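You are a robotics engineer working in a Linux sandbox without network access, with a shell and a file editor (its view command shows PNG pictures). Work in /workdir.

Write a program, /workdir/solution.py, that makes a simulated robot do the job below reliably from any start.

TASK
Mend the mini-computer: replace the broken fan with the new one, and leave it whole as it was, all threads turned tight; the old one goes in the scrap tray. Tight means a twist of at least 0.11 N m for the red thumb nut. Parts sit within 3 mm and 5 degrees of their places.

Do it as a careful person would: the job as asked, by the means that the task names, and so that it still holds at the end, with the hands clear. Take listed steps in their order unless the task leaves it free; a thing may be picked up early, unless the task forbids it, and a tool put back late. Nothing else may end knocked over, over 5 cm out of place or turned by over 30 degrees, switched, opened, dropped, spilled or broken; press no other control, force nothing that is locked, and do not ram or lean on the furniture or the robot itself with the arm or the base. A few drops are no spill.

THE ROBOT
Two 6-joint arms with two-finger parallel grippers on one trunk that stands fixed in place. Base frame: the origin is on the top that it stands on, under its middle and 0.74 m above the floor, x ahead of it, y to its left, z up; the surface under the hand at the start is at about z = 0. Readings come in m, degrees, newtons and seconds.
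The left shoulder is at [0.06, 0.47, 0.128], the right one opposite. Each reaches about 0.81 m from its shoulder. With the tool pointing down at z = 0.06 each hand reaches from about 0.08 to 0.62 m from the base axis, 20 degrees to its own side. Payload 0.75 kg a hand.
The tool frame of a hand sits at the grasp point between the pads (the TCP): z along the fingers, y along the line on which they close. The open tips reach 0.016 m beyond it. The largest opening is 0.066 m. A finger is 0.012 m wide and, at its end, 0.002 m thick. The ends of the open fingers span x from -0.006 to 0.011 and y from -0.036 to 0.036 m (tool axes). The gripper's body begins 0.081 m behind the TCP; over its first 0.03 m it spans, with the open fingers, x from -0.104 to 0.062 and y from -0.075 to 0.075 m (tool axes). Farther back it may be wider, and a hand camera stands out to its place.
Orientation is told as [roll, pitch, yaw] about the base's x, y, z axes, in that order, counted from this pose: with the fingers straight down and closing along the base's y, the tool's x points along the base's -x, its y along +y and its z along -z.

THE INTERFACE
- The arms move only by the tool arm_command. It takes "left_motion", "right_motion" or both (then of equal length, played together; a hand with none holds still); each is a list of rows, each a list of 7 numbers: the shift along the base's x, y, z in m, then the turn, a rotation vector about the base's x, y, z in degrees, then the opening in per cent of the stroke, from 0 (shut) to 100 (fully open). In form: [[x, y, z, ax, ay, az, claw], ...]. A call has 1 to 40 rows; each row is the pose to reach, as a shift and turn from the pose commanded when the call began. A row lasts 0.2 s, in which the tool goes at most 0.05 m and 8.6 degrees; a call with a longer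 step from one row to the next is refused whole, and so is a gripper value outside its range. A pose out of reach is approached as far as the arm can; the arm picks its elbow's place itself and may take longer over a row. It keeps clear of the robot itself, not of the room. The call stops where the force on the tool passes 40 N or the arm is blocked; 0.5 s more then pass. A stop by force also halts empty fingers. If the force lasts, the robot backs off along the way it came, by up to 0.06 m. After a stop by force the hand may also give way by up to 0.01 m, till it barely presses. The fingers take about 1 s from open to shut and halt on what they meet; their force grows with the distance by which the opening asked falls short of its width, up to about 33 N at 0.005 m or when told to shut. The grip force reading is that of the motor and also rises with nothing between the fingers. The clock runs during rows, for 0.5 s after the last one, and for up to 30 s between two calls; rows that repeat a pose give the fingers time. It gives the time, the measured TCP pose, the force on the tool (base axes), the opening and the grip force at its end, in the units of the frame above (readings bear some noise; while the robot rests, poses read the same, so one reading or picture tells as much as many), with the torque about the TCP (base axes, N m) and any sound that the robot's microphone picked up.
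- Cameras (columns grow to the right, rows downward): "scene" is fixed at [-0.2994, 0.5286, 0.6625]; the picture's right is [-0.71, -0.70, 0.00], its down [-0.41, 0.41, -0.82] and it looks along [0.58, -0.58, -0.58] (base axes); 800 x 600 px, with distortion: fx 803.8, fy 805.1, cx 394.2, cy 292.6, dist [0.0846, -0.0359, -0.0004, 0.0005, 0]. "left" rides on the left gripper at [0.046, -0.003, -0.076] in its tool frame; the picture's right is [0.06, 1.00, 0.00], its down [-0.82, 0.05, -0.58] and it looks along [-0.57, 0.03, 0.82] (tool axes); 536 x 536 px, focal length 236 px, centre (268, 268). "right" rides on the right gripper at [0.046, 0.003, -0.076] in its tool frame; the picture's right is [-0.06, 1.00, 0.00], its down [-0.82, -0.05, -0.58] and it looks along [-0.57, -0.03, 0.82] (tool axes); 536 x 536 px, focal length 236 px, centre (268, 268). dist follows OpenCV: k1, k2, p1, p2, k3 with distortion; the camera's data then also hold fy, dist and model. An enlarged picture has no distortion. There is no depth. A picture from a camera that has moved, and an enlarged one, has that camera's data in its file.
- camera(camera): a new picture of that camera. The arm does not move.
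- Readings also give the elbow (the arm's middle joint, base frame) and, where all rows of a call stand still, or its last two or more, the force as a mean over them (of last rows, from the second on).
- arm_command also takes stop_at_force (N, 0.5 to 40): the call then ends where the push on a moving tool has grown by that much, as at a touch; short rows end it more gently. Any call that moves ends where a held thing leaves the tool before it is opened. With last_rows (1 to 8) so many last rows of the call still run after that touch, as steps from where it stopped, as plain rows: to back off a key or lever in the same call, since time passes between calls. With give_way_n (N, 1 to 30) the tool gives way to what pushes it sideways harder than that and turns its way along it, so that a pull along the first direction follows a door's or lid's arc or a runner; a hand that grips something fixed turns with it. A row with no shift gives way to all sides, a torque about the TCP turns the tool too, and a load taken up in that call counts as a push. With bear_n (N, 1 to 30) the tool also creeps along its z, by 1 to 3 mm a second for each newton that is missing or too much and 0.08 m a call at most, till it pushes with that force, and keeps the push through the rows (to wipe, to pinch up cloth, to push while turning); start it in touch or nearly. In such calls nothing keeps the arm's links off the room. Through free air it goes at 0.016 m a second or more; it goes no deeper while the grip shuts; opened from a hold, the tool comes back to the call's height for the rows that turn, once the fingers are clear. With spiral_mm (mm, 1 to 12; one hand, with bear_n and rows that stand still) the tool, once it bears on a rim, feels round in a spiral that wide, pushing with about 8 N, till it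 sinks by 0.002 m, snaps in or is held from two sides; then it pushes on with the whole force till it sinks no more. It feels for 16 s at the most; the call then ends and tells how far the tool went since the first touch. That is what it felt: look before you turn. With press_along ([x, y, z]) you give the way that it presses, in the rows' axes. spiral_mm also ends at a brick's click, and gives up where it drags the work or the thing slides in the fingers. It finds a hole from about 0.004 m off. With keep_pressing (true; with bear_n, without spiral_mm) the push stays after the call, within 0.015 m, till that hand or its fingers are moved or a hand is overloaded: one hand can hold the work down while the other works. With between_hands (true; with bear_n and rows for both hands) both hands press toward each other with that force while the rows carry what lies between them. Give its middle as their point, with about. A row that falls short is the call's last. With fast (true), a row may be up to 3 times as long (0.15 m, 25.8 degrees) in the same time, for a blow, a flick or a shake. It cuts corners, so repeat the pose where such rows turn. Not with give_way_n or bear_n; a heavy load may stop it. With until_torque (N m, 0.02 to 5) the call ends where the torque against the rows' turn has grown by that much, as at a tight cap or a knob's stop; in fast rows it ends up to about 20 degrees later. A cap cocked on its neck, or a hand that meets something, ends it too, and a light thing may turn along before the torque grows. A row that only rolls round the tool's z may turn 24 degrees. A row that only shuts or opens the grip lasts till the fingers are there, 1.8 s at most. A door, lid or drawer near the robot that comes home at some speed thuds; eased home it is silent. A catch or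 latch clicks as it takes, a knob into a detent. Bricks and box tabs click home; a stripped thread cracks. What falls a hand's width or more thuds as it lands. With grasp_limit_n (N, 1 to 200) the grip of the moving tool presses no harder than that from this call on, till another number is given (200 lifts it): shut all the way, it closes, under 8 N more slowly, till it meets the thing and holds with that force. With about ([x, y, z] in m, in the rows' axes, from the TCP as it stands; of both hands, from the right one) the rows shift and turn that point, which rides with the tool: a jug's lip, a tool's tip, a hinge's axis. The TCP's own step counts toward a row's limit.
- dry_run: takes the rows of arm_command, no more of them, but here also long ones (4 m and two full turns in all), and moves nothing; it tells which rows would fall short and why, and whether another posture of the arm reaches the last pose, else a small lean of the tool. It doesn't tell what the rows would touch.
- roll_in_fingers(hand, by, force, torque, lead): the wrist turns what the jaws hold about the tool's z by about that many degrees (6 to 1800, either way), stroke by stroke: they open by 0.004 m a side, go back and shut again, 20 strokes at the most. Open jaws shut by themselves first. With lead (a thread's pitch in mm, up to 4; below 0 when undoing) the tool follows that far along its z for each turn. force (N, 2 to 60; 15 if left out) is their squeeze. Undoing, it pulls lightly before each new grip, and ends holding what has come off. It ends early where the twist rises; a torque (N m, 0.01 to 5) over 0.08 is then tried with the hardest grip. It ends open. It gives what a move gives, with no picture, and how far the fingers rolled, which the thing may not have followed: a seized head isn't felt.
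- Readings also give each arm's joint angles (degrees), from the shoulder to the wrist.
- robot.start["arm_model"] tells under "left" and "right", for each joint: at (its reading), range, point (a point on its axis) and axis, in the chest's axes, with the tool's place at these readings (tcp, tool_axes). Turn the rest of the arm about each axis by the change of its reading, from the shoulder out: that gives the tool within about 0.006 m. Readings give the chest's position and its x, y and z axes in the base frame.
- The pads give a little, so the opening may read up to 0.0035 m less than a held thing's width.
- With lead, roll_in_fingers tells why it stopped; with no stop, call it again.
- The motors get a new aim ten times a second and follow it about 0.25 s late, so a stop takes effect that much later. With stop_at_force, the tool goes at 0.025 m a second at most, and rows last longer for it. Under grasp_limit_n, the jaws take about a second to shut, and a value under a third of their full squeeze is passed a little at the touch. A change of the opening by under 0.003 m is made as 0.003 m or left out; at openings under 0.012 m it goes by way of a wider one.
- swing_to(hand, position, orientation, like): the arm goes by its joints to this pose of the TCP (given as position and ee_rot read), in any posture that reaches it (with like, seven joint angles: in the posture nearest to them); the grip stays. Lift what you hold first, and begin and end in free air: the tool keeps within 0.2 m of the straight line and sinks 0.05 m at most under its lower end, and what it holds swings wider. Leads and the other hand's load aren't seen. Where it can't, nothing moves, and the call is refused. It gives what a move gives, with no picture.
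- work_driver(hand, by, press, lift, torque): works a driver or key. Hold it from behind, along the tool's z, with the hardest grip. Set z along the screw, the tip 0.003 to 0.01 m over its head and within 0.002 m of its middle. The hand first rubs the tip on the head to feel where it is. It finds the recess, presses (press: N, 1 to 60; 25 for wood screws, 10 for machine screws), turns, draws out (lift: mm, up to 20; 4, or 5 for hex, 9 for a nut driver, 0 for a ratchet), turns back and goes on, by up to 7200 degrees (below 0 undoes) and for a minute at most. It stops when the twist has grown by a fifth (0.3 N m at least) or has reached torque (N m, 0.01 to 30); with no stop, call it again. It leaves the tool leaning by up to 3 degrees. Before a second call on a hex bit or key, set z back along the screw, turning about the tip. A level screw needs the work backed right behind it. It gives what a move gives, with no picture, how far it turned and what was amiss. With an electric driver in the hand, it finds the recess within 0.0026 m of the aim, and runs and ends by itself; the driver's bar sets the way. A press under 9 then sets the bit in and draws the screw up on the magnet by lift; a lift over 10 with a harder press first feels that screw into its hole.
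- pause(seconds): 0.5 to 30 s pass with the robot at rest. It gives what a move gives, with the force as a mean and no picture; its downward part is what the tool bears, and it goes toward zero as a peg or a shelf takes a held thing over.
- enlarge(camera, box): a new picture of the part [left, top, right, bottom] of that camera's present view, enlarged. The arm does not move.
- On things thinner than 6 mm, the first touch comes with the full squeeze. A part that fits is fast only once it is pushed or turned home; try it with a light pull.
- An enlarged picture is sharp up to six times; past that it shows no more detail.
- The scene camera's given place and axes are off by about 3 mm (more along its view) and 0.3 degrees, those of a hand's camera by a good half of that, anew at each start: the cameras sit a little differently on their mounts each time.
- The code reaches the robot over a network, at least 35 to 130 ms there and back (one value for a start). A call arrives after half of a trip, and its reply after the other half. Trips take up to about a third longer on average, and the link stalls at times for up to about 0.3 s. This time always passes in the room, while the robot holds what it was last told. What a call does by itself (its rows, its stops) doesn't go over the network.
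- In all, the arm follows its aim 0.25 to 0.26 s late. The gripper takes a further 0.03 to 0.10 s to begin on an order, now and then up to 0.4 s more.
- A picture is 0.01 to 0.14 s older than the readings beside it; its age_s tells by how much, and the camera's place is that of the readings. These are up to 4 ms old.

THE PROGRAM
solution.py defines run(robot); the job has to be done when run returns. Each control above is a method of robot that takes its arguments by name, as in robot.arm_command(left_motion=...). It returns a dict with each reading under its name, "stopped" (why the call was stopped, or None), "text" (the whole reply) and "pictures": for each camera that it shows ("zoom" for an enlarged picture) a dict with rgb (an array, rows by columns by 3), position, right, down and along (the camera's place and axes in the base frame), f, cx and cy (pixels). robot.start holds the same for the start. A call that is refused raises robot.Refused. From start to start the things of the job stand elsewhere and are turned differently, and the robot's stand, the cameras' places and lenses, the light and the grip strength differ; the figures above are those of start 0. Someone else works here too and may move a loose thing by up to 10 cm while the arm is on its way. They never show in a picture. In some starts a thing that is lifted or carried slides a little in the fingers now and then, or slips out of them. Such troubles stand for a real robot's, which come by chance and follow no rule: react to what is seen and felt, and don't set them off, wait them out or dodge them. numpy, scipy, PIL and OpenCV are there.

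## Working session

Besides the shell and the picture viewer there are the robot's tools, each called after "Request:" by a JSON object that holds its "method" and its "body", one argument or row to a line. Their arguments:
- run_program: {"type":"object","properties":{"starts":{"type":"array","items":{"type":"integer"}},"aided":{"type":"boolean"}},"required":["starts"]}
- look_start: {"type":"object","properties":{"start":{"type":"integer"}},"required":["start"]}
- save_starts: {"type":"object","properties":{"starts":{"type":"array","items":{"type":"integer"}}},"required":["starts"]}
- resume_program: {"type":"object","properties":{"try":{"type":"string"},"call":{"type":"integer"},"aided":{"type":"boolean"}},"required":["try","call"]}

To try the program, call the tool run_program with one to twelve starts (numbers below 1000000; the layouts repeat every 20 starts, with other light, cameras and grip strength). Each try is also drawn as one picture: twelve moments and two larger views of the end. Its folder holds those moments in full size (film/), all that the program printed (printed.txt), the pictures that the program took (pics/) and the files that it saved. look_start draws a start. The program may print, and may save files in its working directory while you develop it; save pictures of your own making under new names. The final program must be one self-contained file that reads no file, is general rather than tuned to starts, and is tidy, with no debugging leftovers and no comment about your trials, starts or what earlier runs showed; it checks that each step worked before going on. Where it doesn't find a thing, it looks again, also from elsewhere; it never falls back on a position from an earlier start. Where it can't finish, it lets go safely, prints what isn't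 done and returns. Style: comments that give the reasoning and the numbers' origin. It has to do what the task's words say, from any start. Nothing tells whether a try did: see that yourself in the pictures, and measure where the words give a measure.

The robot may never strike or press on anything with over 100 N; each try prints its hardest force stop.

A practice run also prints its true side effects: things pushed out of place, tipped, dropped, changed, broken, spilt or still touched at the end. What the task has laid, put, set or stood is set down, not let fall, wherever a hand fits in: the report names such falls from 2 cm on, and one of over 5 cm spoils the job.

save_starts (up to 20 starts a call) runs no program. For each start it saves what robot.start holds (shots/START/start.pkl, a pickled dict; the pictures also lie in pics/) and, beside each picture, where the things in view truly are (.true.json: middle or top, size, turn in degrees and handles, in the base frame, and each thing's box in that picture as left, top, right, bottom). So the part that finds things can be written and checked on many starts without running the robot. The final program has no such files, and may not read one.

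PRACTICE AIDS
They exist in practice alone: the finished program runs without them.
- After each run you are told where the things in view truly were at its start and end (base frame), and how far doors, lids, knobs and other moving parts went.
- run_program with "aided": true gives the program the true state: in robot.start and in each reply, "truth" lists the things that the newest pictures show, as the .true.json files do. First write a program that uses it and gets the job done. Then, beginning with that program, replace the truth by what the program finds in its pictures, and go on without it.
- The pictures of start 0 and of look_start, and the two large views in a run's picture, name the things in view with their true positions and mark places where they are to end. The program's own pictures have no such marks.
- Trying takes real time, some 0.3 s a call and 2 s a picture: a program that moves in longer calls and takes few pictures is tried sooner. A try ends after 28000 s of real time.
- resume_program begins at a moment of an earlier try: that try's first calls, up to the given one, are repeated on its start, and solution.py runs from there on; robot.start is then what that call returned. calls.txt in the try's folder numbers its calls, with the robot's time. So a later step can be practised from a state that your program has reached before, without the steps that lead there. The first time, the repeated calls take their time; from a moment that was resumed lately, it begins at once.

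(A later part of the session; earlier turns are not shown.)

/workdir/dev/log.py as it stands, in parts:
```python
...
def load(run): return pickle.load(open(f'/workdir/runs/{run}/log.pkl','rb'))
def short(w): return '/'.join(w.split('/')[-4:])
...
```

```bash
cd /workdir; export OMP_NUM_THREADS=1 OPENBLAS_NUM_THREADS=1; python3 dev/log.py 028_start212 597 630 | cut -c1-220;  python3 dev/log.py 028_start212 290 365 | cut -c1-200
```

```text
   597 NOTE fit/fetch/make_ready/put_aside choose new fan sq0 -> 9.79 left (7.1 s)
598 t965 take/grip/approach/set_fingers l 1 (296.6 422.0 252.3 y0.3 t2.1) F [3, 0, 1] Tz 0.01 w62.0   
599 t974 take/grip/approach/travel l 24 (171.7 39.7 184.7 y105.8 t53.4) F [0, 1, 2] Tz 0.00 w62.0   
600 t975 take/grip/approach/travel l 3 (167.7 43.8 98.9 y105.3 t42.4) F [-1, 0, 1] Tz 0.07 w62.0   
601 t977 take/grip/approach/travel l 5 (170.0 40.7 51.9 y105.1 t41.8) F [0, 1, 1] Tz -0.08 w62.0   
   602 fit#1103 grip/approach/look/level CASE (318.2 107.9 -1.2 y80.7 t0.1) d [-0.0, 7.8, -1.2, 0.1, -0.0, 1.5] m1.00 s0.03
   602 fit#1104 grip/approach/look/level TRAY (341.1 -120.7 0.3 y10.7 t0.2) d [13.3, 0.2, 0.3, -0.0, 0.2, -1.3] m1.00 s0.26
   602 fit#1105 take/grip/approach/look FALLEN_NEW_FAN (190.4 -11.4 13.0 y-98.8 t1.1) d [6.2, 3.9, 0.6, -0.2, -1.0, 1.3] m0.90 s1.00
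603 t981 put_aside/take/grip/approach l 15 (182.4 26.5 35.0 y106.8 t41.8) F [0, 4, 2] Tz -0.16 w62.0   
   604 fit#1109 grip/approach/look/level CASE (304.1 120.9 0.8 y69.8 t0.0) d [-14.1, 20.8, 0.8, -0.0, 0.0, -9.4] m0.67 s0.04
   604 fit#1110 grip/approach/look/level TRAY (327.9 -121.6 0.3 y11.5 t0.1) d [0.2, -0.7, 0.3, 0.0, -0.1, -0.5] m0.83 s0.19
   604 fit#1111 take/grip/approach/look FALLEN_NEW_FAN (191.0 -10.9 12.8 y-83.4 t1.2) d [0.6, 0.6, -0.2, 0.2, -0.0, 0.2] m0.90 s1.00
605 t985 put_aside/take/grip/settle l 11 (183.2 22.2 29.4 y108.7 t41.5) F [-1, 3, 1] Tz -0.12 w62.0   
606 t987 put_aside/take/grip/settle l 8 (184.7 27.0 34.5 y108.4 t41.9) F [2, -4, -3] Tz 0.09 w62.0   
607 t990 put_aside/take/grip/settle l 9 (187.7 26.7 30.6 y108.7 t41.7) F [-1, 3, 2] Tz 0.03 w62.0   
608 t991 put_aside/take/grip/settle l 4 (184.3 30.5 31.6 y108.2 t41.6) F [1, -4, -3] Tz -0.01 w62.0   
609 t993 put_aside/take/grip/settle l 5 (186.5 28.8 26.6 y108.4 t41.0) F [0, 4, 2] Tz -0.08 w62.0   
610 t995 put_aside/take/grip/settle l 5 (184.8 30.1 32.2 y108.2 t41.4) F [1, -5, -2] Tz -0.11 w62.0   
611 t1002 put_aside/take/grip/settle l 32 (175.5 23.2 31.9 y-55.8 t40.9) F [0, 2, 2] Tz 0.05 w62.0   
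612 t1009 put_aside/take/grip/settle l 31 (169.3 21.0 29.8 y147.9 t42.1) F [-2, 0, 2] Tz 0.53 w62.0   
613 t1011 put_aside/take/grip/settle l 7 (168.9 22.0 27.1 y111.4 t41.7) F [-2, 2, 2] Tz 0.48 w62.0   
   613 MISHAP fit/fetch/make_ready/put_aside/take/grip/settle/solve_leaning ("a pose is out of the left arm's reach",)
614 t1012 recover/empty_hand/let_go/relax l 1 (168.1 23.8 25.5 y110.8 t41.0) F [0, 2, 0] Tz 0.15 w62.0   
615 t1014 recover/empty_hand/let_go l 4 (158.7 41.7 46.9 y109.2 t42.5) F [0, -5, -2] Tz -0.02 w62.0   
616 t1018 _s/survey/go_home/travel l 14 (155.1 34.5 195.7 y108.7 t63.7) F [1, -3, -1] Tz -0.05 w62.0   
617 t1019 _s/survey/go_home/travel l 2 (151.7 34.3 196.4 y107.8 t63.7) F [1, -5, -2] Tz 0.04 w62.0   
618 t1020 _s/survey/go_home/travel l 37 (150.9 33.4 200.7 y110.4 t63.8) F [0, -1, -3] Tz 0.00 w62.0   
619 t1024 _s/survey/go_home/travel l 12 (65.7 194.7 138.3 y153.8 t74.5) F [-1, 2, 2] Tz -0.17 w62.0 stopped in row 12 (left hand): the force on the tool passed its limit at 40 N (the readings are from after the stop); th
   619 MISHAP recover/_s/survey/go_home/travel ('the left arm was stopped (stopped in row 12 (left hand): the force on the tool passed its limit at 40 N (the readings are from after the stop); the commanded pose is now t
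620 t1025 _s/survey/go_home/travel l 3 (74.2 226.0 228.5 y-179.9 t59.2) F [0, 1, -3] Tz -0.02 w62.0   
621 t1030 survey/go_home/travel/get_in_step l swing_to (-202.4 249.3 251.6 y119.1 t56.7) F [-2, -1, 2] Tz -0.01 w62.0   
   621 MISHAP recover/_s/survey/go_home/travel/solve_leaning ("a pose is out of the left arm's reach",)
   621 MISHAP recover/_s/survey/go_home/travel/safe_height/solve_leaning ("a pose is out of the left arm's reach",)
   621 MISHAP recover/_s/survey/go_home/travel/safe_height/solve_leaning ("a pose is out of the left arm's reach",)
   621 MISHAP recover/_s/survey/go_home/travel/safe_height/solve_leaning ("a pose is out of the left arm's reach",)
   621 MISHAP recover/_s/survey/go_home/travel/safe_height/solve_leaning ("a pose is out of the left arm's reach",)
   621 MISHAP recover/_s/survey/go_home/travel/safe_height/solve_leaning ("a pose is out of the left arm's reach",)
   621 MISHAP recover/_s/survey/go_home/travel/safe_height/solve_leaning ("a pose is out of the left arm's reach",)
   621 MISHAP recover/_s/survey/go_home/travel/safe_height/solve_leaning ("a pose is out of the left arm's reach",)
   621 MISHAP recover/_s/survey/go_home/travel/safe_height/solve_leaning ("a pose is out of the left arm's reach",)
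   621 MISHAP recover/_s/survey/go_home/travel/safe_height/solve_leaning ("a pose is out of the left arm's reach",)
   621 MISHAP withdraw/go_home/travel/safe_height/solve_leaning ("a pose is out of the left arm's reach",)
290 t394 screw/turn_nut/shut_on/set_fingers l 1 (363.3 30.5 67.8 y-140.0 t2.7) F [0, -1, 1] Tz 0.01 w16.7   
291 t396 remove/unscrew/turn_nut/roll l 7 (363.3 30.5 68.2 y19.3 t2.6) F [-2, 2, -1] Tz -0.08 w16.7   
292 t397 move/unscrew/turn_back/set_fingers l 1 (363.1 31.9 68.5 y20.0 t2.6) F [-4, 5, -2] Tz -0.02 w29.8   
293 t399 remove/unscrew/turn_back/roll l 7 (363.8 32.0 68.2 y-139.7 t2.6) F [-5, 5, -1] Tz 0.00 w29.8   
   294 fit#471 remove/unscrew/centre_on NUT (363.8 30.9 48.4 y79.4 t0.0) d [-0.0, 0.3, -0.4, -0.0, 0.0, 0.0] m0.82 s1.00
295 t400 remove/unscrew/centre_on/settle l 1 (363.7 31.4 79.2 y-140.0 t2.8) F [4, -4, -1] Tz -0.02 w29.8   
296 t401 remove/unscrew/centre_on/settle l 1 (363.1 31.0 72.7 y-140.0 t2.8) F [-1, 2, 1] Tz -0.05 w29.8   
297 t402 screw/turn_nut/shut_on/set_fingers l 1 (363.5 30.8 71.2 y-140.0 t2.8) F [-3, 6, 0] Tz 0.05 w15.8   
298 t404 remove/unscrew/turn_nut/roll l 7 (363.2 30.5 71.4 y19.5 t2.8) F [1, 0, 10] Tz -0.05 w15.8   
299 t405 move/unscrew/turn_back/set_fingers l 1 (363.2 30.4 70.6 y20.2 t2.8) F [0, 1, 2] Tz 0.00 w29.8   
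300 t407 remove/unscrew/turn_back/roll l 7 (362.8 31.2 68.1 y-139.3 t2.7) F [2, -3, 1] Tz 0.00 w29.8   
   301 fit#481 remove/unscrew/centre_on NUT (363.5 31.0 49.2 y79.4 t0.0) d [-0.2, 0.0, -0.1, -0.0, 0.0, 0.0] m0.81 s1.00
302 t409 remove/unscrew/centre_on/settle l 1 (363.1 31.9 78.4 y-139.7 t2.7) F [1, -1, -2] Tz 0.00 w29.8   
303 t409 remove/unscrew/centre_on/settle l 1 (362.1 30.2 74.5 y-140.0 t2.9) F [1, -2, 2] Tz 0.01 w29.8   
304 t410 remove/unscrew/centre_on/settle l 1 (362.5 31.4 76.7 y-140.2 t2.5) F [-5, 6, -1] Tz 0.00 w29.8   
305 t411 remove/unscrew/centre_on/settle l 1 (363.5 30.4 72.7 y-140.0 t2.7) F [0, -1, 2] Tz 0.02 w29.8   
306 t412 screw/turn_nut/shut_on/set_fingers l 1 (363.3 30.5 71.0 y-139.8 t2.7) F [1, -4, 6] Tz -0.05 w16.7   
307 t414 remove/unscrew/turn_nut/roll l 7 (363.3 30.6 71.3 y19.5 t2.7) F [-2, 2, 8] Tz -0.02 w16.7   
308 t415 move/unscrew/turn_back/set_fingers l 1 (363.3 31.1 69.8 y19.9 t2.8) F [1, -1, 2] Tz -0.01 w29.8   
309 t417 remove/unscrew/turn_back/roll l 7 (363.7 31.7 67.0 y-139.3 t2.6) F [-2, 4, 0] Tz -0.02 w29.8   
   310 fit#495 remove/unscrew/centre_on NUT (363.7 30.9 49.1 y79.4 t0.0) d [0.1, -0.1, -0.5, -0.0, 0.0, -0.0] m0.81 s1.00
311 t419 remove/unscrew/centre_on/settle l 2 (363.6 31.2 79.9 y-139.9 t2.8) F [2, -3, -2] Tz -0.01 w29.8   
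312 t420 remove/unscrew/centre_on/settle l 1 (364.5 30.0 71.7 y-140.0 t2.8) F [1, 0, 3] Tz -0.01 w29.8   
313 t421 remove/unscrew/centre_on/settle l 1 (362.7 31.3 72.5 y-139.9 t2.7) F [1, -1, -2] Tz 0.02 w29.8   
314 t421 remove/unscrew/centre_on/settle l 1 (363.8 30.6 70.6 y-140.0 t2.6) F [3, -5, 1] Tz 0.05 w29.8   
315 t423 screw/turn_nut/shut_on/set_fingers l 1 (364.0 31.4 69.8 y-139.9 t2.6) F [3, -5, 3] Tz 0.03 w15.8   
316 t425 remove/unscrew/turn_nut/roll l 7 (363.4 29.4 73.3 y19.1 t2.5) F [1, -3, 3] Tz -0.02 w15.8   
317 t426 move/unscrew/turn_back/set_fingers l 1 (363.1 29.1 73.2 y19.4 t2.8) F [0, -1, 0] Tz -0.01 w29.8   
318 t428 remove/unscrew/turn_back/roll l 7 (364.5 29.8 73.8 y-139.8 t2.8) F [0, 0, -1] Tz -0.03 w29.8   
   319 fit#509 remove/unscrew/centre_on NUT (363.6 31.2 49.7 y79.4 t0.0) d [-0.0, 0.4, -0.3, -0.0, -0.0, 0.0] m0.06 s1.00
   320 fit#511 /centre_on/give_up_on/look LID (316.9 98.5 40.4 y79.3 t0.3) d [-0.5, -0.1, -1.6, 0.1, 0.3, -0.1] m0.98 s0.29
   320 MISHAP remove/unscrew/centre_on/give_up_on/__init__ ("the thumb nut isn't where it was",)
321 t429 recover/empty_hand/let_go/relax l 1 (364.7 29.5 75.2 y-139.8 t2.7) F [-3, 5, -2] Tz 0.04 w29.8   
322 t430 recover/empty_hand/let_go l 3 (365.2 28.7 103.1 y-139.6 t2.5) F [2, -3, -2] Tz 0.01 w29.8   
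323 t432 _s/survey/go_home/travel l 3 (365.1 29.3 172.6 y-139.9 t2.6) F [-5, 8, -2] Tz -0.03 w29.8   
324 t433 _s/survey/go_home/travel l 4 (332.7 74.7 193.8 y-139.6 t2.6) F [5, -7, 3] Tz -0.04 w29.8   
325 t439 _s/survey/go_home/travel l 28 (295.8 422.9 259.1 y-0.1 t3.1) F [3, -1, 2] Tz -0.02 w29.8   
329 t441 _s/survey/hunt/set_fingers l 1 (295.5 423.3 258.8 y0.2 t3.1) F [3, -2, 2] Tz -0.02 w65.7   
330 t445 _s/survey/hunt/travel l 16 (251.0 25.8 181.1 y49.8 t2.6) F [-2, 6, -2] Tz 0.00 w65.7   
331 t446 _s/survey/hunt/travel l 3 (268.6 -22.7 162.1 y50.3 t2.9) F [-3, 9, -2] Tz -0.01 w65.7   
   332 fit#532 _s/survey/hunt/level LID (317.9 101.3 41.7 y78.5 t0.2) d [0.8, 2.9, -0.3, 0.1, -0.2, -0.8] m0.97 s0.83
   333 fit#534 _s/survey/hunt/ASKEW STANDING_NUT (341.6 -77.6 51.0 y75.6 t1.8) d [-21.6, -108.3, 21.0, -0.1, 1.9, 75.6] m0.44 s0.63
   333 fit#535 _s/survey/hunt/ASKEW FLIPPED_NUT (342.6 -77.3 67.0 y-179.3 t1.7) d [-20.6, -108.0, 37.0, 142.0, 110.5, -2.7] m0.44 s0.63
   333 fit#536 _s/survey/hunt/ASKEW LYING_NUT (347.3 -74.8 62.8 y-75.4 t89.1) d [-15.9, -105.4, 32.8, 74.9, -57.8, -58.7] m0.56 s0.57
   333 NOTE _s/survey/hunt/<genexpr> support STANDING_NUT_SHAPE tilt 0 [0.04]
334 t460 _s/survey/hunt/travel l 2 (268.2 -22.5 192.6 y50.2 t3.0) F [-4, 9, -3] Tz 0.00 w65.7   
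335 t466 _s/survey/hunt/travel l 27 (428.0 106.2 188.8 y-111.3 t2.7) F [8, -8, 2] Tz 0.00 w65.7   
336 t468 _s/survey/hunt/travel l 3 (440.6 123.5 189.1 y-129.5 t2.5) F [6, -5, 2] Tz -0.01 w65.7   
337 t469 _s/survey/hunt/travel l 1 (441.5 121.6 159.3 y-130.0 t2.8) F [8, -7, 1] Tz -0.01 w65.7   
   338 fit#546 _s/survey/hunt/level LID (320.1 99.1 42.6 y79.0 t0.6) d [2.7, -2.0, 0.6, 0.5, -0.4, 0.5] m0.81 s0.61
   339 fit#548 _s/survey/hunt/ASKEW STANDING_NUT (431.5 -31.1 -6.4 y75.7 t6.0) d [68.3, -61.8, -36.4, -6.0, -2.4, 75.7] m0.60 s1.00
   339 fit#549 _s/survey/hunt/ASKEW FLIPPED_NUT (429.9 -30.2 10.5 y43.5 t6.0) d [66.7, -60.9, -19.5, 137.9, 106.7, 3.4] m0.60 s1.00
   339 fit#550 _s/survey/hunt/ASKEW LYING_NUT (435.6 -15.0 11.4 y-25.1 t89.9) d [72.4, -45.6, -18.6, 88.4, -19.2, -19.7] m0.67 s1.00
   339 NOTE _s/survey/hunt/<genexpr> support STANDING_NUT_SHAPE tilt 0 [0.04 0.  ]
   339 NOTE _s/survey/hunt/<genexpr> support STANDING_NUT_SHAPE tilt 7 [0.85 0.  ]
   339 NOTE _s/survey/hunt/<genexpr> support FLIPPED_NUT_SHAPE tilt 174 [0.85 0.  ]
   339 NOTE _s/survey/hunt/<genexpr> support LYING_NUT_SHAPE tilt 90 [0.98 0.  ]
340 t488 _s/survey/hunt/travel l 16 (270.3 109.1 167.6 y-40.4 t2.9) F [3, -6, 1] Tz -0.02 w65.7   
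   341 fit#558 _s/survey/hunt/level LID (317.5 99.9 41.8 y79.2 t0.4) d [-1.8, 1.7, -0.2, 0.2, 0.4, 0.2] m0.88 s0.91
   342 fit#560 _s/survey/hunt/ASKEW STANDING_NUT (441.4 -30.5 -9.2 y71.9 t0.6) d [78.2, -61.2, -39.2, -0.6, -0.1, 71.9] m0.58 s1.00
   342 fit#561 _s/survey/hunt/ASKEW FLIPPED_NUT (445.0 -33.4 2.5 y151.3 t0.7) d [81.8, -64.1, -27.5, 129.6, 124.7, 1.1] m0.59 s1.00
   342 fit#562 _s/survey/hunt/ASKEW LYING_NUT (437.3 -17.2 7.0 y-23.6 t89.6) d [74.1, -47.9, -23.0, 88.6, -16.3, -18.6] m0.90 s1.00
   342 NOTE _s/survey/hunt/<genexpr> support STANDING_NUT_SHAPE tilt 0 [0.04 0.   0.  ]
   342 NOTE _s/survey/hunt/<genexpr> support STANDING_NUT_SHAPE tilt 7 [0.85 0.83 0.  ]
   342 NOTE _s/survey/hunt/<genexpr> support FLIPPED_NUT_SHAPE tilt 173 [0.86 0.85 0.  ]
   342 NOTE _s/survey/hunt/<genexpr> support LYING_NUT_SHAPE tilt 90 [1.28 0.98 0.  ]
   342 NOTE _s/survey/hunt/<genexpr> support LYING_NUT_SHAPE tilt 90 [1.28 1.   0.  ]
343 t509 _s/survey/go_home/travel l 1 (269.5 109.4 190.2 y-40.2 t2.8) F [1, -1, -2] Tz 0.00 w65.7   
344 t511 _s/survey/go_home/travel l 11 (296.7 419.2 255.0 y-0.0 t2.8) F [4, 0, 2] Tz 0.00 w65.7   
   347 NOTE remove/put_aside choose thumb nut sq0 -> 4.98 right (0.3 s)
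348 t514 take/grip/approach/set_fingers r 1 (296.8 -424.0 252.9 y-0.1 t0.3) F [-1, 0, -1] Tz -0.01 w30.1   
349 t518 take/grip/approach/travel r 12 (376.2 -110.4 187.1 y67.4 t33.9) F [-4, -3, -1] Tz 0.05 w30.1   
350 t519 take/grip/approach/travel r 3 (423.0 -58.0 184.9 y67.2 t34.0) F [-5, -4, -2] Tz -0.03 w30.1   
351 t520 take/grip/approach/travel r 5 (424.5 -55.3 61.0 y67.5 t34.9) F [1, 1, 3] Tz 0.08 w30.1   
   352 fit#586 take/grip/approach/look STANDING_NUT (437.3 -17.2 7.0 y-23.9 t89.6) d [0.0, 0.0, 0.0, 0.0, 0.0, 0.0] m0.00 s1.00
   352 fit#587 roach/look/<genexpr>/ASKEW STANDING_NUT (435.3 10.6 16.9 y-3.9 t0.4) d [-2.0, 27.8, 9.9, 0.2, 0.4, -3.9] m0.37 s0.82
   352 fit#588 roach/look/<genexpr>/ASKEW FLIPPED_NUT (460.8 -25.4 25.4 y137.8 t0.0) d [23.6, -8.2, 18.4, 180.0, -0.0, 0.0] m0.03 s0.62
   352 fit#589 roach/look/<genexpr>/ASKEW LYING_NUT (408.9 -16.2 18.6 y160.0 t90.0) d [-28.3, 1.0, 11.6, 20.5, 116.4, 116.4] m0.00 s0.66
   352 MISHAP remove/put_aside/take/grip/approach/look/give_up_on/__init__ ("the thumb nut isn't where it was",)
353 t528 recover/empty_hand/let_go/relax r 1 (423.4 -56.6 58.1 y67.6 t34.5) F [-2, -1, 0] Tz 0.10 w30.1   
354 t530 recover/empty_hand/let_go r 3 (418.3 -73.2 77.2 y67.4 t34.1) F [6, 5, -1] Tz -0.05 w30.1   
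355 t531 _s/survey/go_home/travel r 4 (416.9 -74.0 187.6 y67.0 t34.2) F [0, 1, -2] Tz -0.03 w30.1   
356 t532 _s/survey/go_home/travel r 2 (384.3 -110.5 191.4 y67.3 t34.6) F [5, 4, 1] Tz 0.03 w30.1   
357 t535 _s/survey/go_home/travel r 11 (297.3 -424.2 254.1 y0.3 t1.0) F [4, -1, 2] Tz 0.05 w30.1   
361 t537 _s/survey/hunt/set_fingers r 1 (296.1 -425.8 253.2 y-0.2 t0.7) F [3, 0, 2] Tz 0.01 w66.0   
362 t542 _s/survey/hunt/travel r 22 (427.6 -159.4 185.1 y100.1 t0.2) F [-5, -5, -2] Tz 0.01 w66.0   
363 t543 _s/survey/hunt/travel r 3 (458.3 -136.7 189.1 y100.0 t0.1) F [-8, -7, -3] Tz -0.02 w66.0   
364 t544 _s/survey/hunt/travel r 2 (457.3 -134.2 154.5 y100.1 t1.1) F [9, 7, 2] Tz -0.02 w66.0   
   365 fit#612 _s/survey/hunt/level LID (324.1 106.6 55.6 y75.8 t3.4) d [5.8, 7.2, 13.6, 1.9, 2.8, -3.4] m0.67 s0.89
   365 fit#613 _s/survey/hunt/level TRAY (320.7 -120.2 5.9 y7.7 t2.7) d [3.2, 18.1, 5.9, 1.9, 2.0, 0.7] m1.00 s0.51
```

```bash
cd /workdir; export OMP_NUM_THREADS=1 OPENBLAS_NUM_THREADS=1; cat > w/t1.py <<'E'
import sys;sys.path.insert(0,'/workdir/dev')
from log import *
L=load(sys.argv[1]);lo,hi=int(sys.argv[2]),int(sys.argv[3])
for e in L:
    if e['kind']=='call' and lo<=e['n']<=hi:
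        h='left' if 'left_motion' in e['args'] else 'right' if 'right_motion' in e['args'] else None
        s=''
        if h: s='cmd z %.1f read z %.1f j %s'%(e['arms'][h]['command'][2,3]*1e3,e['r'][h+'_position'][2]*1e3,np.round(e['r'][h+'_joint angles'],1).tolist())
        tr=[(t['name'][-8:],np.round(np.array(t.get('middle',t.get('top')))*1e3,1).tolist()) for t in (e['truth'] or []) if 'nut' in t['name']]
        print(e['n'],short(e['where'])[-30:],s,tr)
E
python3 w/t1.py 028_start212 286 321; grep -n "PITCH\|THREAD" src/25_shapes.py | head; python3 - <<'E'
import pickle,numpy as np
s=pickle.load(open('/workdir/shots/0/start.pkl','rb'))
m=s['arm_model']['left']
for k in m: print(k,m[k])
E
```

```text
160:THREAD, PITCH = 5 * MM, 0.8 * MM
at [49.44, 1.96, 0.0, 75.65, 0.01, 103.21, 49.25]
range [[-175.0, 175.0], [-104.0, 70.0], [0.0, 0.0], [2.0, 178.0], [-175.0, 175.0], [-105.0, 126.0], [-175.0, 175.0]]
point [[0.06, 0.47, -0.048], [0.06, 0.47, 0.0], [0.06, 0.47, 0.0], [0.1054, 0.417, 0.2978], [0.2324, 0.2686, 0.3408], [0.2959, 0.1944, 0.3622], [0.2949, 0.1955, 0.2575]]
axis [[0.0, 0.0, -1.0], [0.7597, 0.6502, 0.0], [0.0, 0.0, 0.0], [0.7597, 0.6502, 0.0], [-0.6351, 0.742, -0.2147], [0.7597, 0.6502, -0.0002], [0.0093, -0.0106, 0.9999]]
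slides [False, False, False, False, False, False, False]
tcp [0.2941, 0.1965, 0.1625]
tool_axes [[-1.0, 0.0026, 0.0085], [0.0026, 0.9999, 0.0106], [-0.0085, 0.0106, -0.9999]]Traceback (most recent call last):
  File "/workdir/w/t1.py", line 9, in <module>
    tr=[(t['name'][-8:],np.round(np.array(t.get('middle',t.get('top')))*1e3,1).tolist()) for t in (e['truth'] or []) if 'nut' in t['name']]
                                 ~~~~~~~~~~~~~~~~~~~~~~~~~~~~~~~~~~~~~~^~~~
TypeError: unsupported operand type(s) for *: 'NoneType' and 'float'
```

```bash
cd /workdir; export OMP_NUM_THREADS=1 OPENBLAS_NUM_THREADS=1; python3 - <<'E'
import sys;sys.path.insert(0,'/workdir/dev')
from log import *
L=load('028_start212')
for e in L:
    if e['kind']=='call' and e['n']==319: print(e['truth'])
E
cat w/nuth.py
```

```text
[{'name': 'mini-computer', 'centre': [0.32, 0.1, 0.027], 'size': [0.14, 0.14, 0.053], 'yaw': -102.0, 'tilt': 0, 'foot_top_z': [0.0, 0.053]}, {'name': 'air duct', 'centre': [0.321, 0.099, 0.041], 'size': [0.055, 0.055, 0.017], 'yaw': -102.0, 'tilt': 0, 'foot_top_z': [0.032, 0.049]}, {'name': 'computer lid', 'centre': [0.32, 0.099, 0.051], 'size': [0.14, 0.14, 0.017], 'yaw': -102.0, 'tilt': 0, 'foot_top_z': [0.042, 0.059]}, {'name': 'new fan', 'centre': [0.158, 0.002, 0.006], 'size': [0.05, 0.05, 0.012], 'yaw': 57.0, 'tilt': 0, 'foot_top_z': [0.0, 0.012]}, {'name': 'red thumb nut', 'centre': [0.303, 0.26, 0.007], 'size': [0.018, 0.018, 0.014], 'yaw': -141.0, 'tilt': 0, 'foot_top_z': [0.0, 0.014]}, {'name': 'red thumb nut', 'centre': [0.433, -0.024, 0.008], 'size': [0.018, 0.018, 0.014], 'yaw': 159.0, 'tilt': 90, 'foot_top_z': [-0.003, 0.02]}, {'name': 'broken fan', 'centre': [0.32, 0.1, 0.03], 'size': [0.05, 0.05, 0.012], 'yaw': -102.0, 'tilt': 0, 'foot_top_z': [0.024,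 0.036]}, {'name': 'scrap tray', 'top': [0.329, -0.126, 0.004], 'size': [0.104, 0.089], 'yaw': -170.0}, {'name': 'scrap tray', 'centre': [0.329, -0.126, 0.013], 'size': [0.11, 0.095, 0.026], 'yaw': -170.0, 'tilt': 0, 'foot_top_z': [0.0, 0.026]}, {'name': 'repair leaflet', 'centre': [0.569, 0.058, 0.133], 'size': [0.42, 0.193, 0.265], 'yaw': -82.0, 'tilt': 0, 'foot_top_z': [0.0, 0.265]}, {'name': 'hard drive', 'centre': [0.305, -0.366, 0.058], 'size': [0.009, 0.07, 0.1], 'yaw': -90.0, 'tilt': 0, 'foot_top_z': [0.008, 0.108]}, {'name': 'hard drive', 'centre': [0.305, -0.322, 0.058], 'size': [0.009, 0.07, 0.1], 'yaw': -90.0, 'tilt': 0, 'foot_top_z': [0.008, 0.108]}, {'name': 'dust screen', 'centre': [0.405, -0.347, 0.056], 'size': [0.08, 0.003, 0.096], 'yaw': -90.0, 'tilt': 0, 'foot_top_z': [0.008, 0.104]}, {'name': 'server frame', 'centre': [0.33, -0.505, 0.068], 'size': [0.134, 0.17, 0.135], 'yaw': -90.0, 'tilt': 0, 'foot_top_z': [0.0, 0.135]}, {'name': 'hard drive', 'centre': [0.305, -0.278, 0.058], 'size': [0.009, 0.07, 0.1], 'yaw': -90.0, 'tilt': 0, 'foot_top_z': [0.008, 0.108]}, {'name': 'controller card', 'centre': [0.211, -0.3, 0.037], 'size': [0.084, 0.008, 0.058], 'yaw': -90.0, 'tilt': 2, 'foot_top_z': [0.008, 0.066]}]
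import sys;sys.path.insert(0,'/workdir/dev')
from fits import *
for d in sorted(glob.glob('/workdir/runs/%s_*'%sys.argv[1])):
    run=d.split('/')[-1]
    try: L=load(run)
    except Exception: continue
    groups=[];last=None
    for i,e in enumerate(L):
        if e['kind']=='fit' and e['where'].endswith('centre_on'):
            tr=[t for t in L[e['pic']].get('truth') or [] if 'nut' in t['name'] and 'centre' in t]
            if not tr: continue
            t=min(tr,key=lambda t:norm(np.array(t['centre'])-e['pose'][:3,3]));key=('U' if 'unscrew' in e['where'] else 'S',tuple(np.round(e['pose'][:2,3]/.05)))
            if last is None or i-last>60: groups.append([key[0]])
            last=i;groups[-1].append(e['pose'][2,3]*1e3-(t['centre'][2]*1e3-7))
    print(run,' | '.join('%s n%d %.1f±%.1f'%(g[0],len(g)-1,np.mean(g[1:]),np.std(g[1:])) for g in groups))
```

```bash
cd /workdir; export OMP_NUM_THREADS=1 OPENBLAS_NUM_THREADS=1; sed -i "s/t.get('middle',t.get('top'))/t['centre']/" w/t1.py; python3 w/t1.py 028_start212 270 321 | cut -c1-220
```

```text
270 emove/unscrew/centre_on/settle cmd z 92.5 read z 74.5 j [54.3, 39.1, 0.0, 60.4, 2.5, 79.2, -86.3] [('humb nut', [303.0, 260.0, 7.0]), ('humb nut', [366.0, 31.0, 55.0])]
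271 emove/unscrew/centre_on/settle cmd z 77.8 read z 69.6 j [54.3, 39.3, 0.0, 60.8, 2.6, 79.1, -85.9] [('humb nut', [303.0, 260.0, 7.0]), ('humb nut', [366.0, 31.0, 55.0])]
272 w/turn_nut/shut_on/set_fingers cmd z 74.7 read z 69.2 j [54.3, 39.4, 0.0, 60.8, 2.6, 79.0, -85.9] [('humb nut', [303.0, 260.0, 7.0]), ('humb nut', [365.0, 31.0, 55.0])]
273 remove/unscrew/turn_nut/roll cmd z 74.7 read z 69.7 j [54.4, 39.3, 0.0, 60.8, 2.8, 79.1, 73.4] [('humb nut', [303.0, 260.0, 7.0]), ('humb nut', [366.0, 31.0, 55.0])]
274 /unscrew/turn_back/set_fingers cmd z 74.7 read z 67.1 j [54.4, 39.4, 0.0, 61.3, 2.8, 78.8, 73.7] [('humb nut', [303.0, 260.0, 7.0]), ('humb nut', [366.0, 31.0, 55.0])]
275 remove/unscrew/turn_back/roll cmd z 74.7 read z 66.8 j [54.4, 39.7, 0.0, 60.8, 2.8, 79.4, -85.8] [('humb nut', [303.0, 260.0, 7.0]), ('humb nut', [366.0, 31.0, 55.0])]
276 remove/unscrew/centre_on/view  [('humb nut', [303.0, 260.0, 7.0]), ('humb nut', [366.0, 31.0, 55.0])]
277 emove/unscrew/centre_on/settle cmd z 74.7 read z 76.0 j [54.4, 38.7, 0.0, 60.7, 2.6, 79.8, -86.0] [('humb nut', [303.0, 260.0, 7.0]), ('humb nut', [366.0, 31.0, 55.0])]
278 emove/unscrew/centre_on/settle cmd z 100.3 read z 70.3 j [54.4, 39.7, 0.0, 60.0, 2.4, 79.7, -86.0] [('humb nut', [303.0, 260.0, 7.0]), ('humb nut', [366.0, 31.0, 55.0])]
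279 emove/unscrew/centre_on/settle cmd z 77.6 read z 74.3 j [54.4, 39.3, 0.0, 60.0, 2.7, 80.2, -86.0] [('humb nut', [303.0, 260.0, 7.0]), ('humb nut', [366.0, 31.0, 55.0])]
280 emove/unscrew/centre_on/settle cmd z 98.7 read z 70.1 j [54.4, 39.3, 0.0, 60.9, 2.7, 79.0, -86.0] [('humb nut', [303.0, 260.0, 7.0]), ('humb nut', [366.0, 31.0, 55.0])]
281 w/turn_nut/shut_on/set_fingers cmd z 84.2 read z 69.7 j [54.4, 39.3, 0.0, 61.0, 2.4, 78.9, -85.9] [('humb nut', [303.0, 260.0, 7.0]), ('humb nut', [366.0, 31.0, 55.0])]
282 remove/unscrew/turn_nut/roll cmd z 84.2 read z 70.3 j [54.5, 39.2, 0.0, 60.9, 2.6, 79.0, 73.3] [('humb nut', [303.0, 260.0, 7.0]), ('humb nut', [365.0, 31.0, 56.0])]
283 /unscrew/turn_back/set_fingers cmd z 84.2 read z 72.2 j [54.5, 39.3, 0.0, 60.5, 2.6, 79.5, 73.8] [('humb nut', [303.0, 260.0, 7.0]), ('humb nut', [365.0, 31.0, 56.0])]
284 remove/unscrew/turn_back/roll cmd z 84.2 read z 68.4 j [54.5, 39.3, 0.0, 61.2, 2.5, 78.7, -85.8] [('humb nut', [303.0, 260.0, 7.0]), ('humb nut', [365.0, 31.0, 56.0])]
285 remove/unscrew/centre_on/view  [('humb nut', [303.0, 260.0, 7.0]), ('humb nut', [365.0, 31.0, 56.0])]
286 emove/unscrew/centre_on/settle cmd z 84.2 read z 75.1 j [54.2, 39.2, 0.0, 60.0, 2.7, 80.3, -86.0] [('humb nut', [303.0, 260.0, 7.0]), ('humb nut', [365.0, 31.0, 56.0])]
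287 emove/unscrew/centre_on/settle cmd z 101.3 read z 72.6 j [54.7, 39.2, 0.0, 60.6, 2.5, 79.2, -86.1] [('humb nut', [303.0, 260.0, 7.0]), ('humb nut', [365.0, 31.0, 56.0])]
288 emove/unscrew/centre_on/settle cmd z 77.3 read z 75.4 j [54.5, 39.1, 0.0, 60.1, 2.7, 80.0, -86.1] [('humb nut', [303.0, 260.0, 7.0]), ('humb nut', [365.0, 31.0, 56.0])]
289 emove/unscrew/centre_on/settle cmd z 101.6 read z 69.7 j [54.5, 39.1, 0.0, 61.2, 2.5, 78.7, -86.1] [('humb nut', [303.0, 260.0, 7.0]), ('humb nut', [365.0, 31.0, 56.0])]
290 w/turn_nut/shut_on/set_fingers cmd z 77.0 read z 67.8 j [54.5, 39.1, 0.0, 61.5, 2.5, 78.3, -86.1] [('humb nut', [303.0, 260.0, 7.0]), ('humb nut', [365.0, 31.0, 56.0])]
291 remove/unscrew/turn_nut/roll cmd z 77.0 read z 68.2 j [54.4, 39.5, 0.0, 60.9, 2.7, 79.1, 73.2] [('humb nut', [303.0, 260.0, 7.0]), ('humb nut', [365.0, 31.0, 56.0])]
292 /unscrew/turn_back/set_fingers cmd z 77.0 read z 68.5 j [54.3, 39.5, 0.0, 60.9, 2.7, 79.5, 73.9] [('humb nut', [303.0, 260.0, 7.0]), ('humb nut', [365.0, 31.0, 56.0])]
293 remove/unscrew/turn_back/roll cmd z 77.0 read z 68.2 j [54.3, 39.5, 0.0, 60.9, 2.6, 79.3, -85.9] [('humb nut', [303.0, 260.0, 7.0]), ('humb nut', [365.0, 31.0, 56.0])]
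294 remove/unscrew/centre_on/view  [('humb nut', [303.0, 260.0, 7.0]), ('humb nut', [365.0, 31.0, 56.0])]
295 emove/unscrew/centre_on/settle cmd z 77.0 read z 79.2 j [54.4, 38.4, 0.0, 60.6, 2.5, 79.8, -86.1] [('humb nut', [303.0, 260.0, 7.0]), ('humb nut', [365.0, 31.0, 56.0])]
296 emove/unscrew/centre_on/settle cmd z 102.5 read z 72.7 j [54.4, 39.2, 0.0, 60.5, 2.7, 79.7, -86.2] [('humb nut', [303.0, 260.0, 7.0]), ('humb nut', [365.0, 31.0, 56.0])]
297 w/turn_nut/shut_on/set_fingers cmd z 76.6 read z 71.2 j [54.3, 39.4, 0.0, 60.4, 2.8, 79.7, -86.2] [('humb nut', [303.0, 260.0, 7.0]), ('humb nut', [365.0, 31.0, 56.0])]
298 remove/unscrew/turn_nut/roll cmd z 76.6 read z 71.4 j [54.4, 39.3, 0.0, 60.7, 2.8, 79.4, 73.4] [('humb nut', [303.0, 260.0, 7.0]), ('humb nut', [365.0, 31.0, 56.0])]
299 /unscrew/turn_back/set_fingers cmd z 76.6 read z 70.6 j [54.4, 39.3, 0.0, 60.7, 2.8, 79.4, 74.0] [('humb nut', [303.0, 260.0, 7.0]), ('humb nut', [365.0, 31.0, 56.0])]
300 remove/unscrew/turn_back/roll cmd z 76.6 read z 68.1 j [54.4, 39.4, 0.0, 61.0, 2.7, 79.2, -85.5] [('humb nut', [303.0, 260.0, 7.0]), ('humb nut', [365.0, 31.0, 56.0])]
301 remove/unscrew/centre_on/view  [('humb nut', [303.0, 260.0, 7.0]), ('humb nut', [365.0, 31.0, 56.0])]
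302 emove/unscrew/centre_on/settle cmd z 76.6 read z 78.4 j [54.4, 38.6, 0.0, 60.5, 2.5, 80.1, -85.8] [('humb nut', [303.0, 260.0, 7.0]), ('humb nut', [365.0, 31.0, 56.0])]
303 emove/unscrew/centre_on/settle cmd z 101.3 read z 74.5 j [54.5, 38.7, 0.0, 61.1, 2.7, 79.1, -86.1] [('humb nut', [303.0, 260.0, 7.0]), ('humb nut', [365.0, 31.0, 56.0])]
304 emove/unscrew/centre_on/settle cmd z 76.1 read z 76.7 j [54.5, 39.0, 0.0, 60.1, 2.4, 80.5, -86.1] [('humb nut', [303.0, 260.0, 7.0]), ('humb nut', [365.0, 31.0, 56.0])]
305 emove/unscrew/centre_on/settle cmd z 83.7 read z 72.7 j [54.4, 39.2, 0.0, 60.5, 2.7, 79.6, -86.1] [('humb nut', [303.0, 260.0, 7.0]), ('humb nut', [365.0, 31.0, 56.0])]
306 w/turn_nut/shut_on/set_fingers cmd z 75.3 read z 71.0 j [54.4, 39.2, 0.0, 60.8, 2.7, 79.3, -85.9] [('humb nut', [303.0, 260.0, 7.0]), ('humb nut', [365.0, 31.0, 56.0])]
307 remove/unscrew/turn_nut/roll cmd z 75.3 read z 71.3 j [54.4, 39.2, 0.0, 60.8, 2.7, 79.3, 73.4] [('humb nut', [303.0, 260.0, 7.0]), ('humb nut', [365.0, 31.0, 57.0])]
308 /unscrew/turn_back/set_fingers cmd z 75.3 read z 69.8 j [54.4, 39.2, 0.0, 61.1, 2.8, 79.0, 73.7] [('humb nut', [303.0, 260.0, 7.0]), ('humb nut', [365.0, 31.0, 57.0])]
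309 remove/unscrew/turn_back/roll cmd z 75.3 read z 67.0 j [54.3, 39.6, 0.0, 60.9, 2.5, 79.2, -85.5] [('humb nut', [303.0, 260.0, 7.0]), ('humb nut', [365.0, 31.0, 57.0])]
310 remove/unscrew/centre_on/view  [('humb nut', [303.0, 260.0, 7.0]), ('humb nut', [365.0, 31.0, 57.0])]
311 emove/unscrew/centre_on/settle cmd z 75.3 read z 79.9 j [54.4, 38.3, 0.0, 60.7, 2.5, 79.7, -86.0] [('humb nut', [303.0, 260.0, 7.0]), ('humb nut', [365.0, 31.0, 57.0])]
312 emove/unscrew/centre_on/settle cmd z 100.5 read z 71.7 j [54.4, 39.1, 0.0, 60.8, 2.5, 78.9, -86.0] [('humb nut', [303.0, 260.0, 7.0]), ('humb nut', [365.0, 31.0, 57.0])]
313 emove/unscrew/centre_on/settle cmd z 76.2 read z 72.5 j [54.4, 39.1, 0.0, 60.7, 2.6, 79.7, -86.0] [('humb nut', [303.0, 260.0, 7.0]), ('humb nut', [365.0, 31.0, 57.0])]
314 emove/unscrew/centre_on/settle cmd z 99.0 read z 70.6 j [54.4, 39.1, 0.0, 61.1, 2.4, 78.9, -86.0] [('humb nut', [303.0, 260.0, 7.0]), ('humb nut', [365.0, 31.0, 57.0])]
315 w/turn_nut/shut_on/set_fingers cmd z 83.4 read z 69.8 j [54.4, 39.1, 0.0, 61.2, 2.4, 78.8, -86.0] [('humb nut', [303.0, 260.0, 7.0]), ('humb nut', [365.0, 31.0, 57.0])]
316 remove/unscrew/turn_nut/roll cmd z 83.4 read z 73.3 j [54.5, 39.1, 0.0, 60.5, 2.4, 79.3, 73.2] [('humb nut', [303.0, 260.0, 7.0]), ('humb nut', [366.0, 30.0, 60.0])]
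317 /unscrew/turn_back/set_fingers cmd z 83.4 read z 73.2 j [54.5, 39.1, 0.0, 60.6, 2.7, 79.3, 73.4] [('humb nut', [303.0, 260.0, 7.0]), ('humb nut', [434.0, -18.0, 10.0])]
318 remove/unscrew/turn_back/roll cmd z 83.4 read z 73.8 j [54.4, 39.1, 0.0, 60.4, 2.5, 79.3, -85.8] [('humb nut', [303.0, 260.0, 7.0]), ('humb nut', [433.0, -24.0, 8.0])]
319 remove/unscrew/centre_on/view  [('humb nut', [303.0, 260.0, 7.0]), ('humb nut', [433.0, -24.0, 8.0])]
320 centre_on/give_up_on/look/view  [('humb nut', [433.0, -24.0, 8.0])]
321 ecover/empty_hand/let_go/relax cmd z 83.4 read z 75.2 j [54.4, 39.1, 0.0, 60.2, 2.4, 79.6, -85.9] [('humb nut', [433.0, -24.0, 8.0])]
```

```bash
cd /workdir; export OMP_NUM_THREADS=1 OPENBLAS_NUM_THREADS=1; cat runs/028_start211/printed.txt | head -40; python3 w/mis.py 028_start211 | cut -c1-250
```

```text
While taking off the second nut: the right arm was stopped (stopped in row 7 (right hand): the held thing left the tool; the commanded pose is now the measured one).
While scrapping the broken fan: a pose is out of the left arm's reach.
While fitting the new fan: the new fan isn't between the fingers.
While tightening the second nut: the thumb nut isn't where it was.
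While tightening the second nut: the left hand can't get at the thumb nut.
While tightening the second nut: the right hand can't get at the thumb nut.
While tightening the second nut: the thumb nut isn't where it was.
While clearing up: a pose is out of the left arm's reach.
While clearing up: a pose is out of the left arm's reach.
While clearing up: a pose is out of the left arm's reach.
While clearing up: a pose is out of the left arm's reach.
While clearing up: a pose is out of the left arm's reach.
While clearing up: a pose is out of the left arm's reach.
While clearing up: a pose is out of the left arm's reach.
While clearing up: a pose is out of the left arm's reach.
Not done: tightening the second nut.
real 2411 s, fits 422 s
028_start211 363 #587 remove/unscrew/turn_nut/roll ('the right arm was stopped (stopped in row 7 (right hand): the held t
      before [('omputer', [364, 47, 27], -121.0, 0), ('ir duct', [364, 47, 41], -121.0, 0), ('ter lid', [365, 47, 51], -121.0, 0), ('new fan', [193, -65, 6], 76.0, 0), ('umb nut', [265, 212, 7], 162.0, 0), ('umb nut', [383, -32, 57], 84.0, 0), ('ken 
      after [('omputer', [365, 50, 27], -119.0, 0), ('ir duct', [365, 50, 41], -119.0, 0), ('ter lid', [366, 50, 51], -119.0, 0), ('umb nut', [387, -29, 57], 67.0, 0), ('ken fan', [365, 50, 30], -119.0, 0)]
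028_start211 540 #935 scrap/set_down/travel/safe_height/solve_leaning ("a pose is out of the left arm's reach",)
      fit#932 OLD_FAN (399.8 -128.4 53.1 y-115.7 t3.0) d [-0.0, 0.0, 0.0, -0.0, -0.1, 0.1] m0.97 s0.95
      fit#933 TRAY (392.9 -161.2 1.2 y64.1 t0.7) d [-6.8, -30.0, 1.2, -0.7, -0.1, 0.3] m0.69 s0.56
      fit#934 TRAY (384.8 -179.8 0.0 y64.4 t0.0) d [-14.8, -48.6, 0.0, -0.0, 0.0, 0.6] m0.39 s0.51
028_start211 640 #1142 fit/fetch/take/grip/shut_on/__init__ ("the new fan isn't between the fingers",)
028_start211 1108 #2030 screw_on/come_over_nut/approach/look/give_up_on/__init__ ("the thumb nut isn't where it was",)
      fit#2027 NUT (396.0 -15.5 50.5 y61.3 t0.0) d [8.4, 12.3, 0.5, -0.0, -0.0, 0.0] m0.41 s0.67
      fit#2029 LID (365.2 53.2 45.2 y61.5 t0.3) d [0.5, 2.3, 3.2, 0.3, -0.1, 0.2] m0.99 s0.50
028_start211 1139 #2105 screw_on/fetch/make_ready/put_aside/take/grip/approach ("the left hand can't get at the thumb nut",)
      fit#2102 STANDING_NUT (387.7 -18.9 36.8 y-3.2 t2.0) d [-4.1, 9.1, -20.0, -1.7, -1.0, -3.2] m0.55 s1.00
      fit#2103 FLIPPED_NUT (388.7 -17.5 54.2 y-94.0 t4.8) d [-3.1, 10.6, -2.7, 176.6, -2.2, -5.4] m0.68 s1.00
      fit#2104 LYING_NUT (390.0 -23.8 47.5 y-168.7 t88.5) d [-1.8, 4.2, -9.3, 11.9, -119.7, -122.8] m0.52 s1.00
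028_start211 1154 #2135 screw_on/fetch/make_ready/put_aside/take/grip/approach ("the right hand can't get at the thumb nut",)
      fit#2132 STANDING_NUT (391.2 -16.5 47.6 y-1.6 t1.1) d [2.5, 0.9, -6.6, 1.1, 0.2, -1.6] m0.42 s1.00
      fit#2133 FLIPPED_NUT (390.2 -16.8 64.1 y-174.1 t3.2) d [1.5, 0.7, 10.0, -179.6, -8.0, -5.1] m0.48 s1.00
      fit#2134 LYING_NUT (390.2 -21.6 53.1 y157.2 t87.4) d [1.5, -4.1, -1.0, 23.8, 117.6, 112.3] m0.68 s1.00
028_start211 1181 #2196 _ready/put_aside/take/grip/approach/look/give_up_on/__init__ ("the thumb nut isn't where it was",)
      fit#2193 STANDING_NUT (354.3 -74.6 42.3 y2.0 t5.1) d [-32.2, -46.7, -20.3, 2.6, 4.4, 2.0] m0.45 s1.00
      fit#2194 FLIPPED_NUT (405.6 -3.4 81.9 y-165.1 t1.7) d [19.2, 24.6, 19.3, 179.6, -8.2, -2.6] m0.40 s1.00
      fit#2195 LYING_NUT (394.8 10.2 76.0 y34.7 t86.7) d [8.3, 38.2, 13.5, 90.2, 28.3, 26.6] m0.37 s1.00
```

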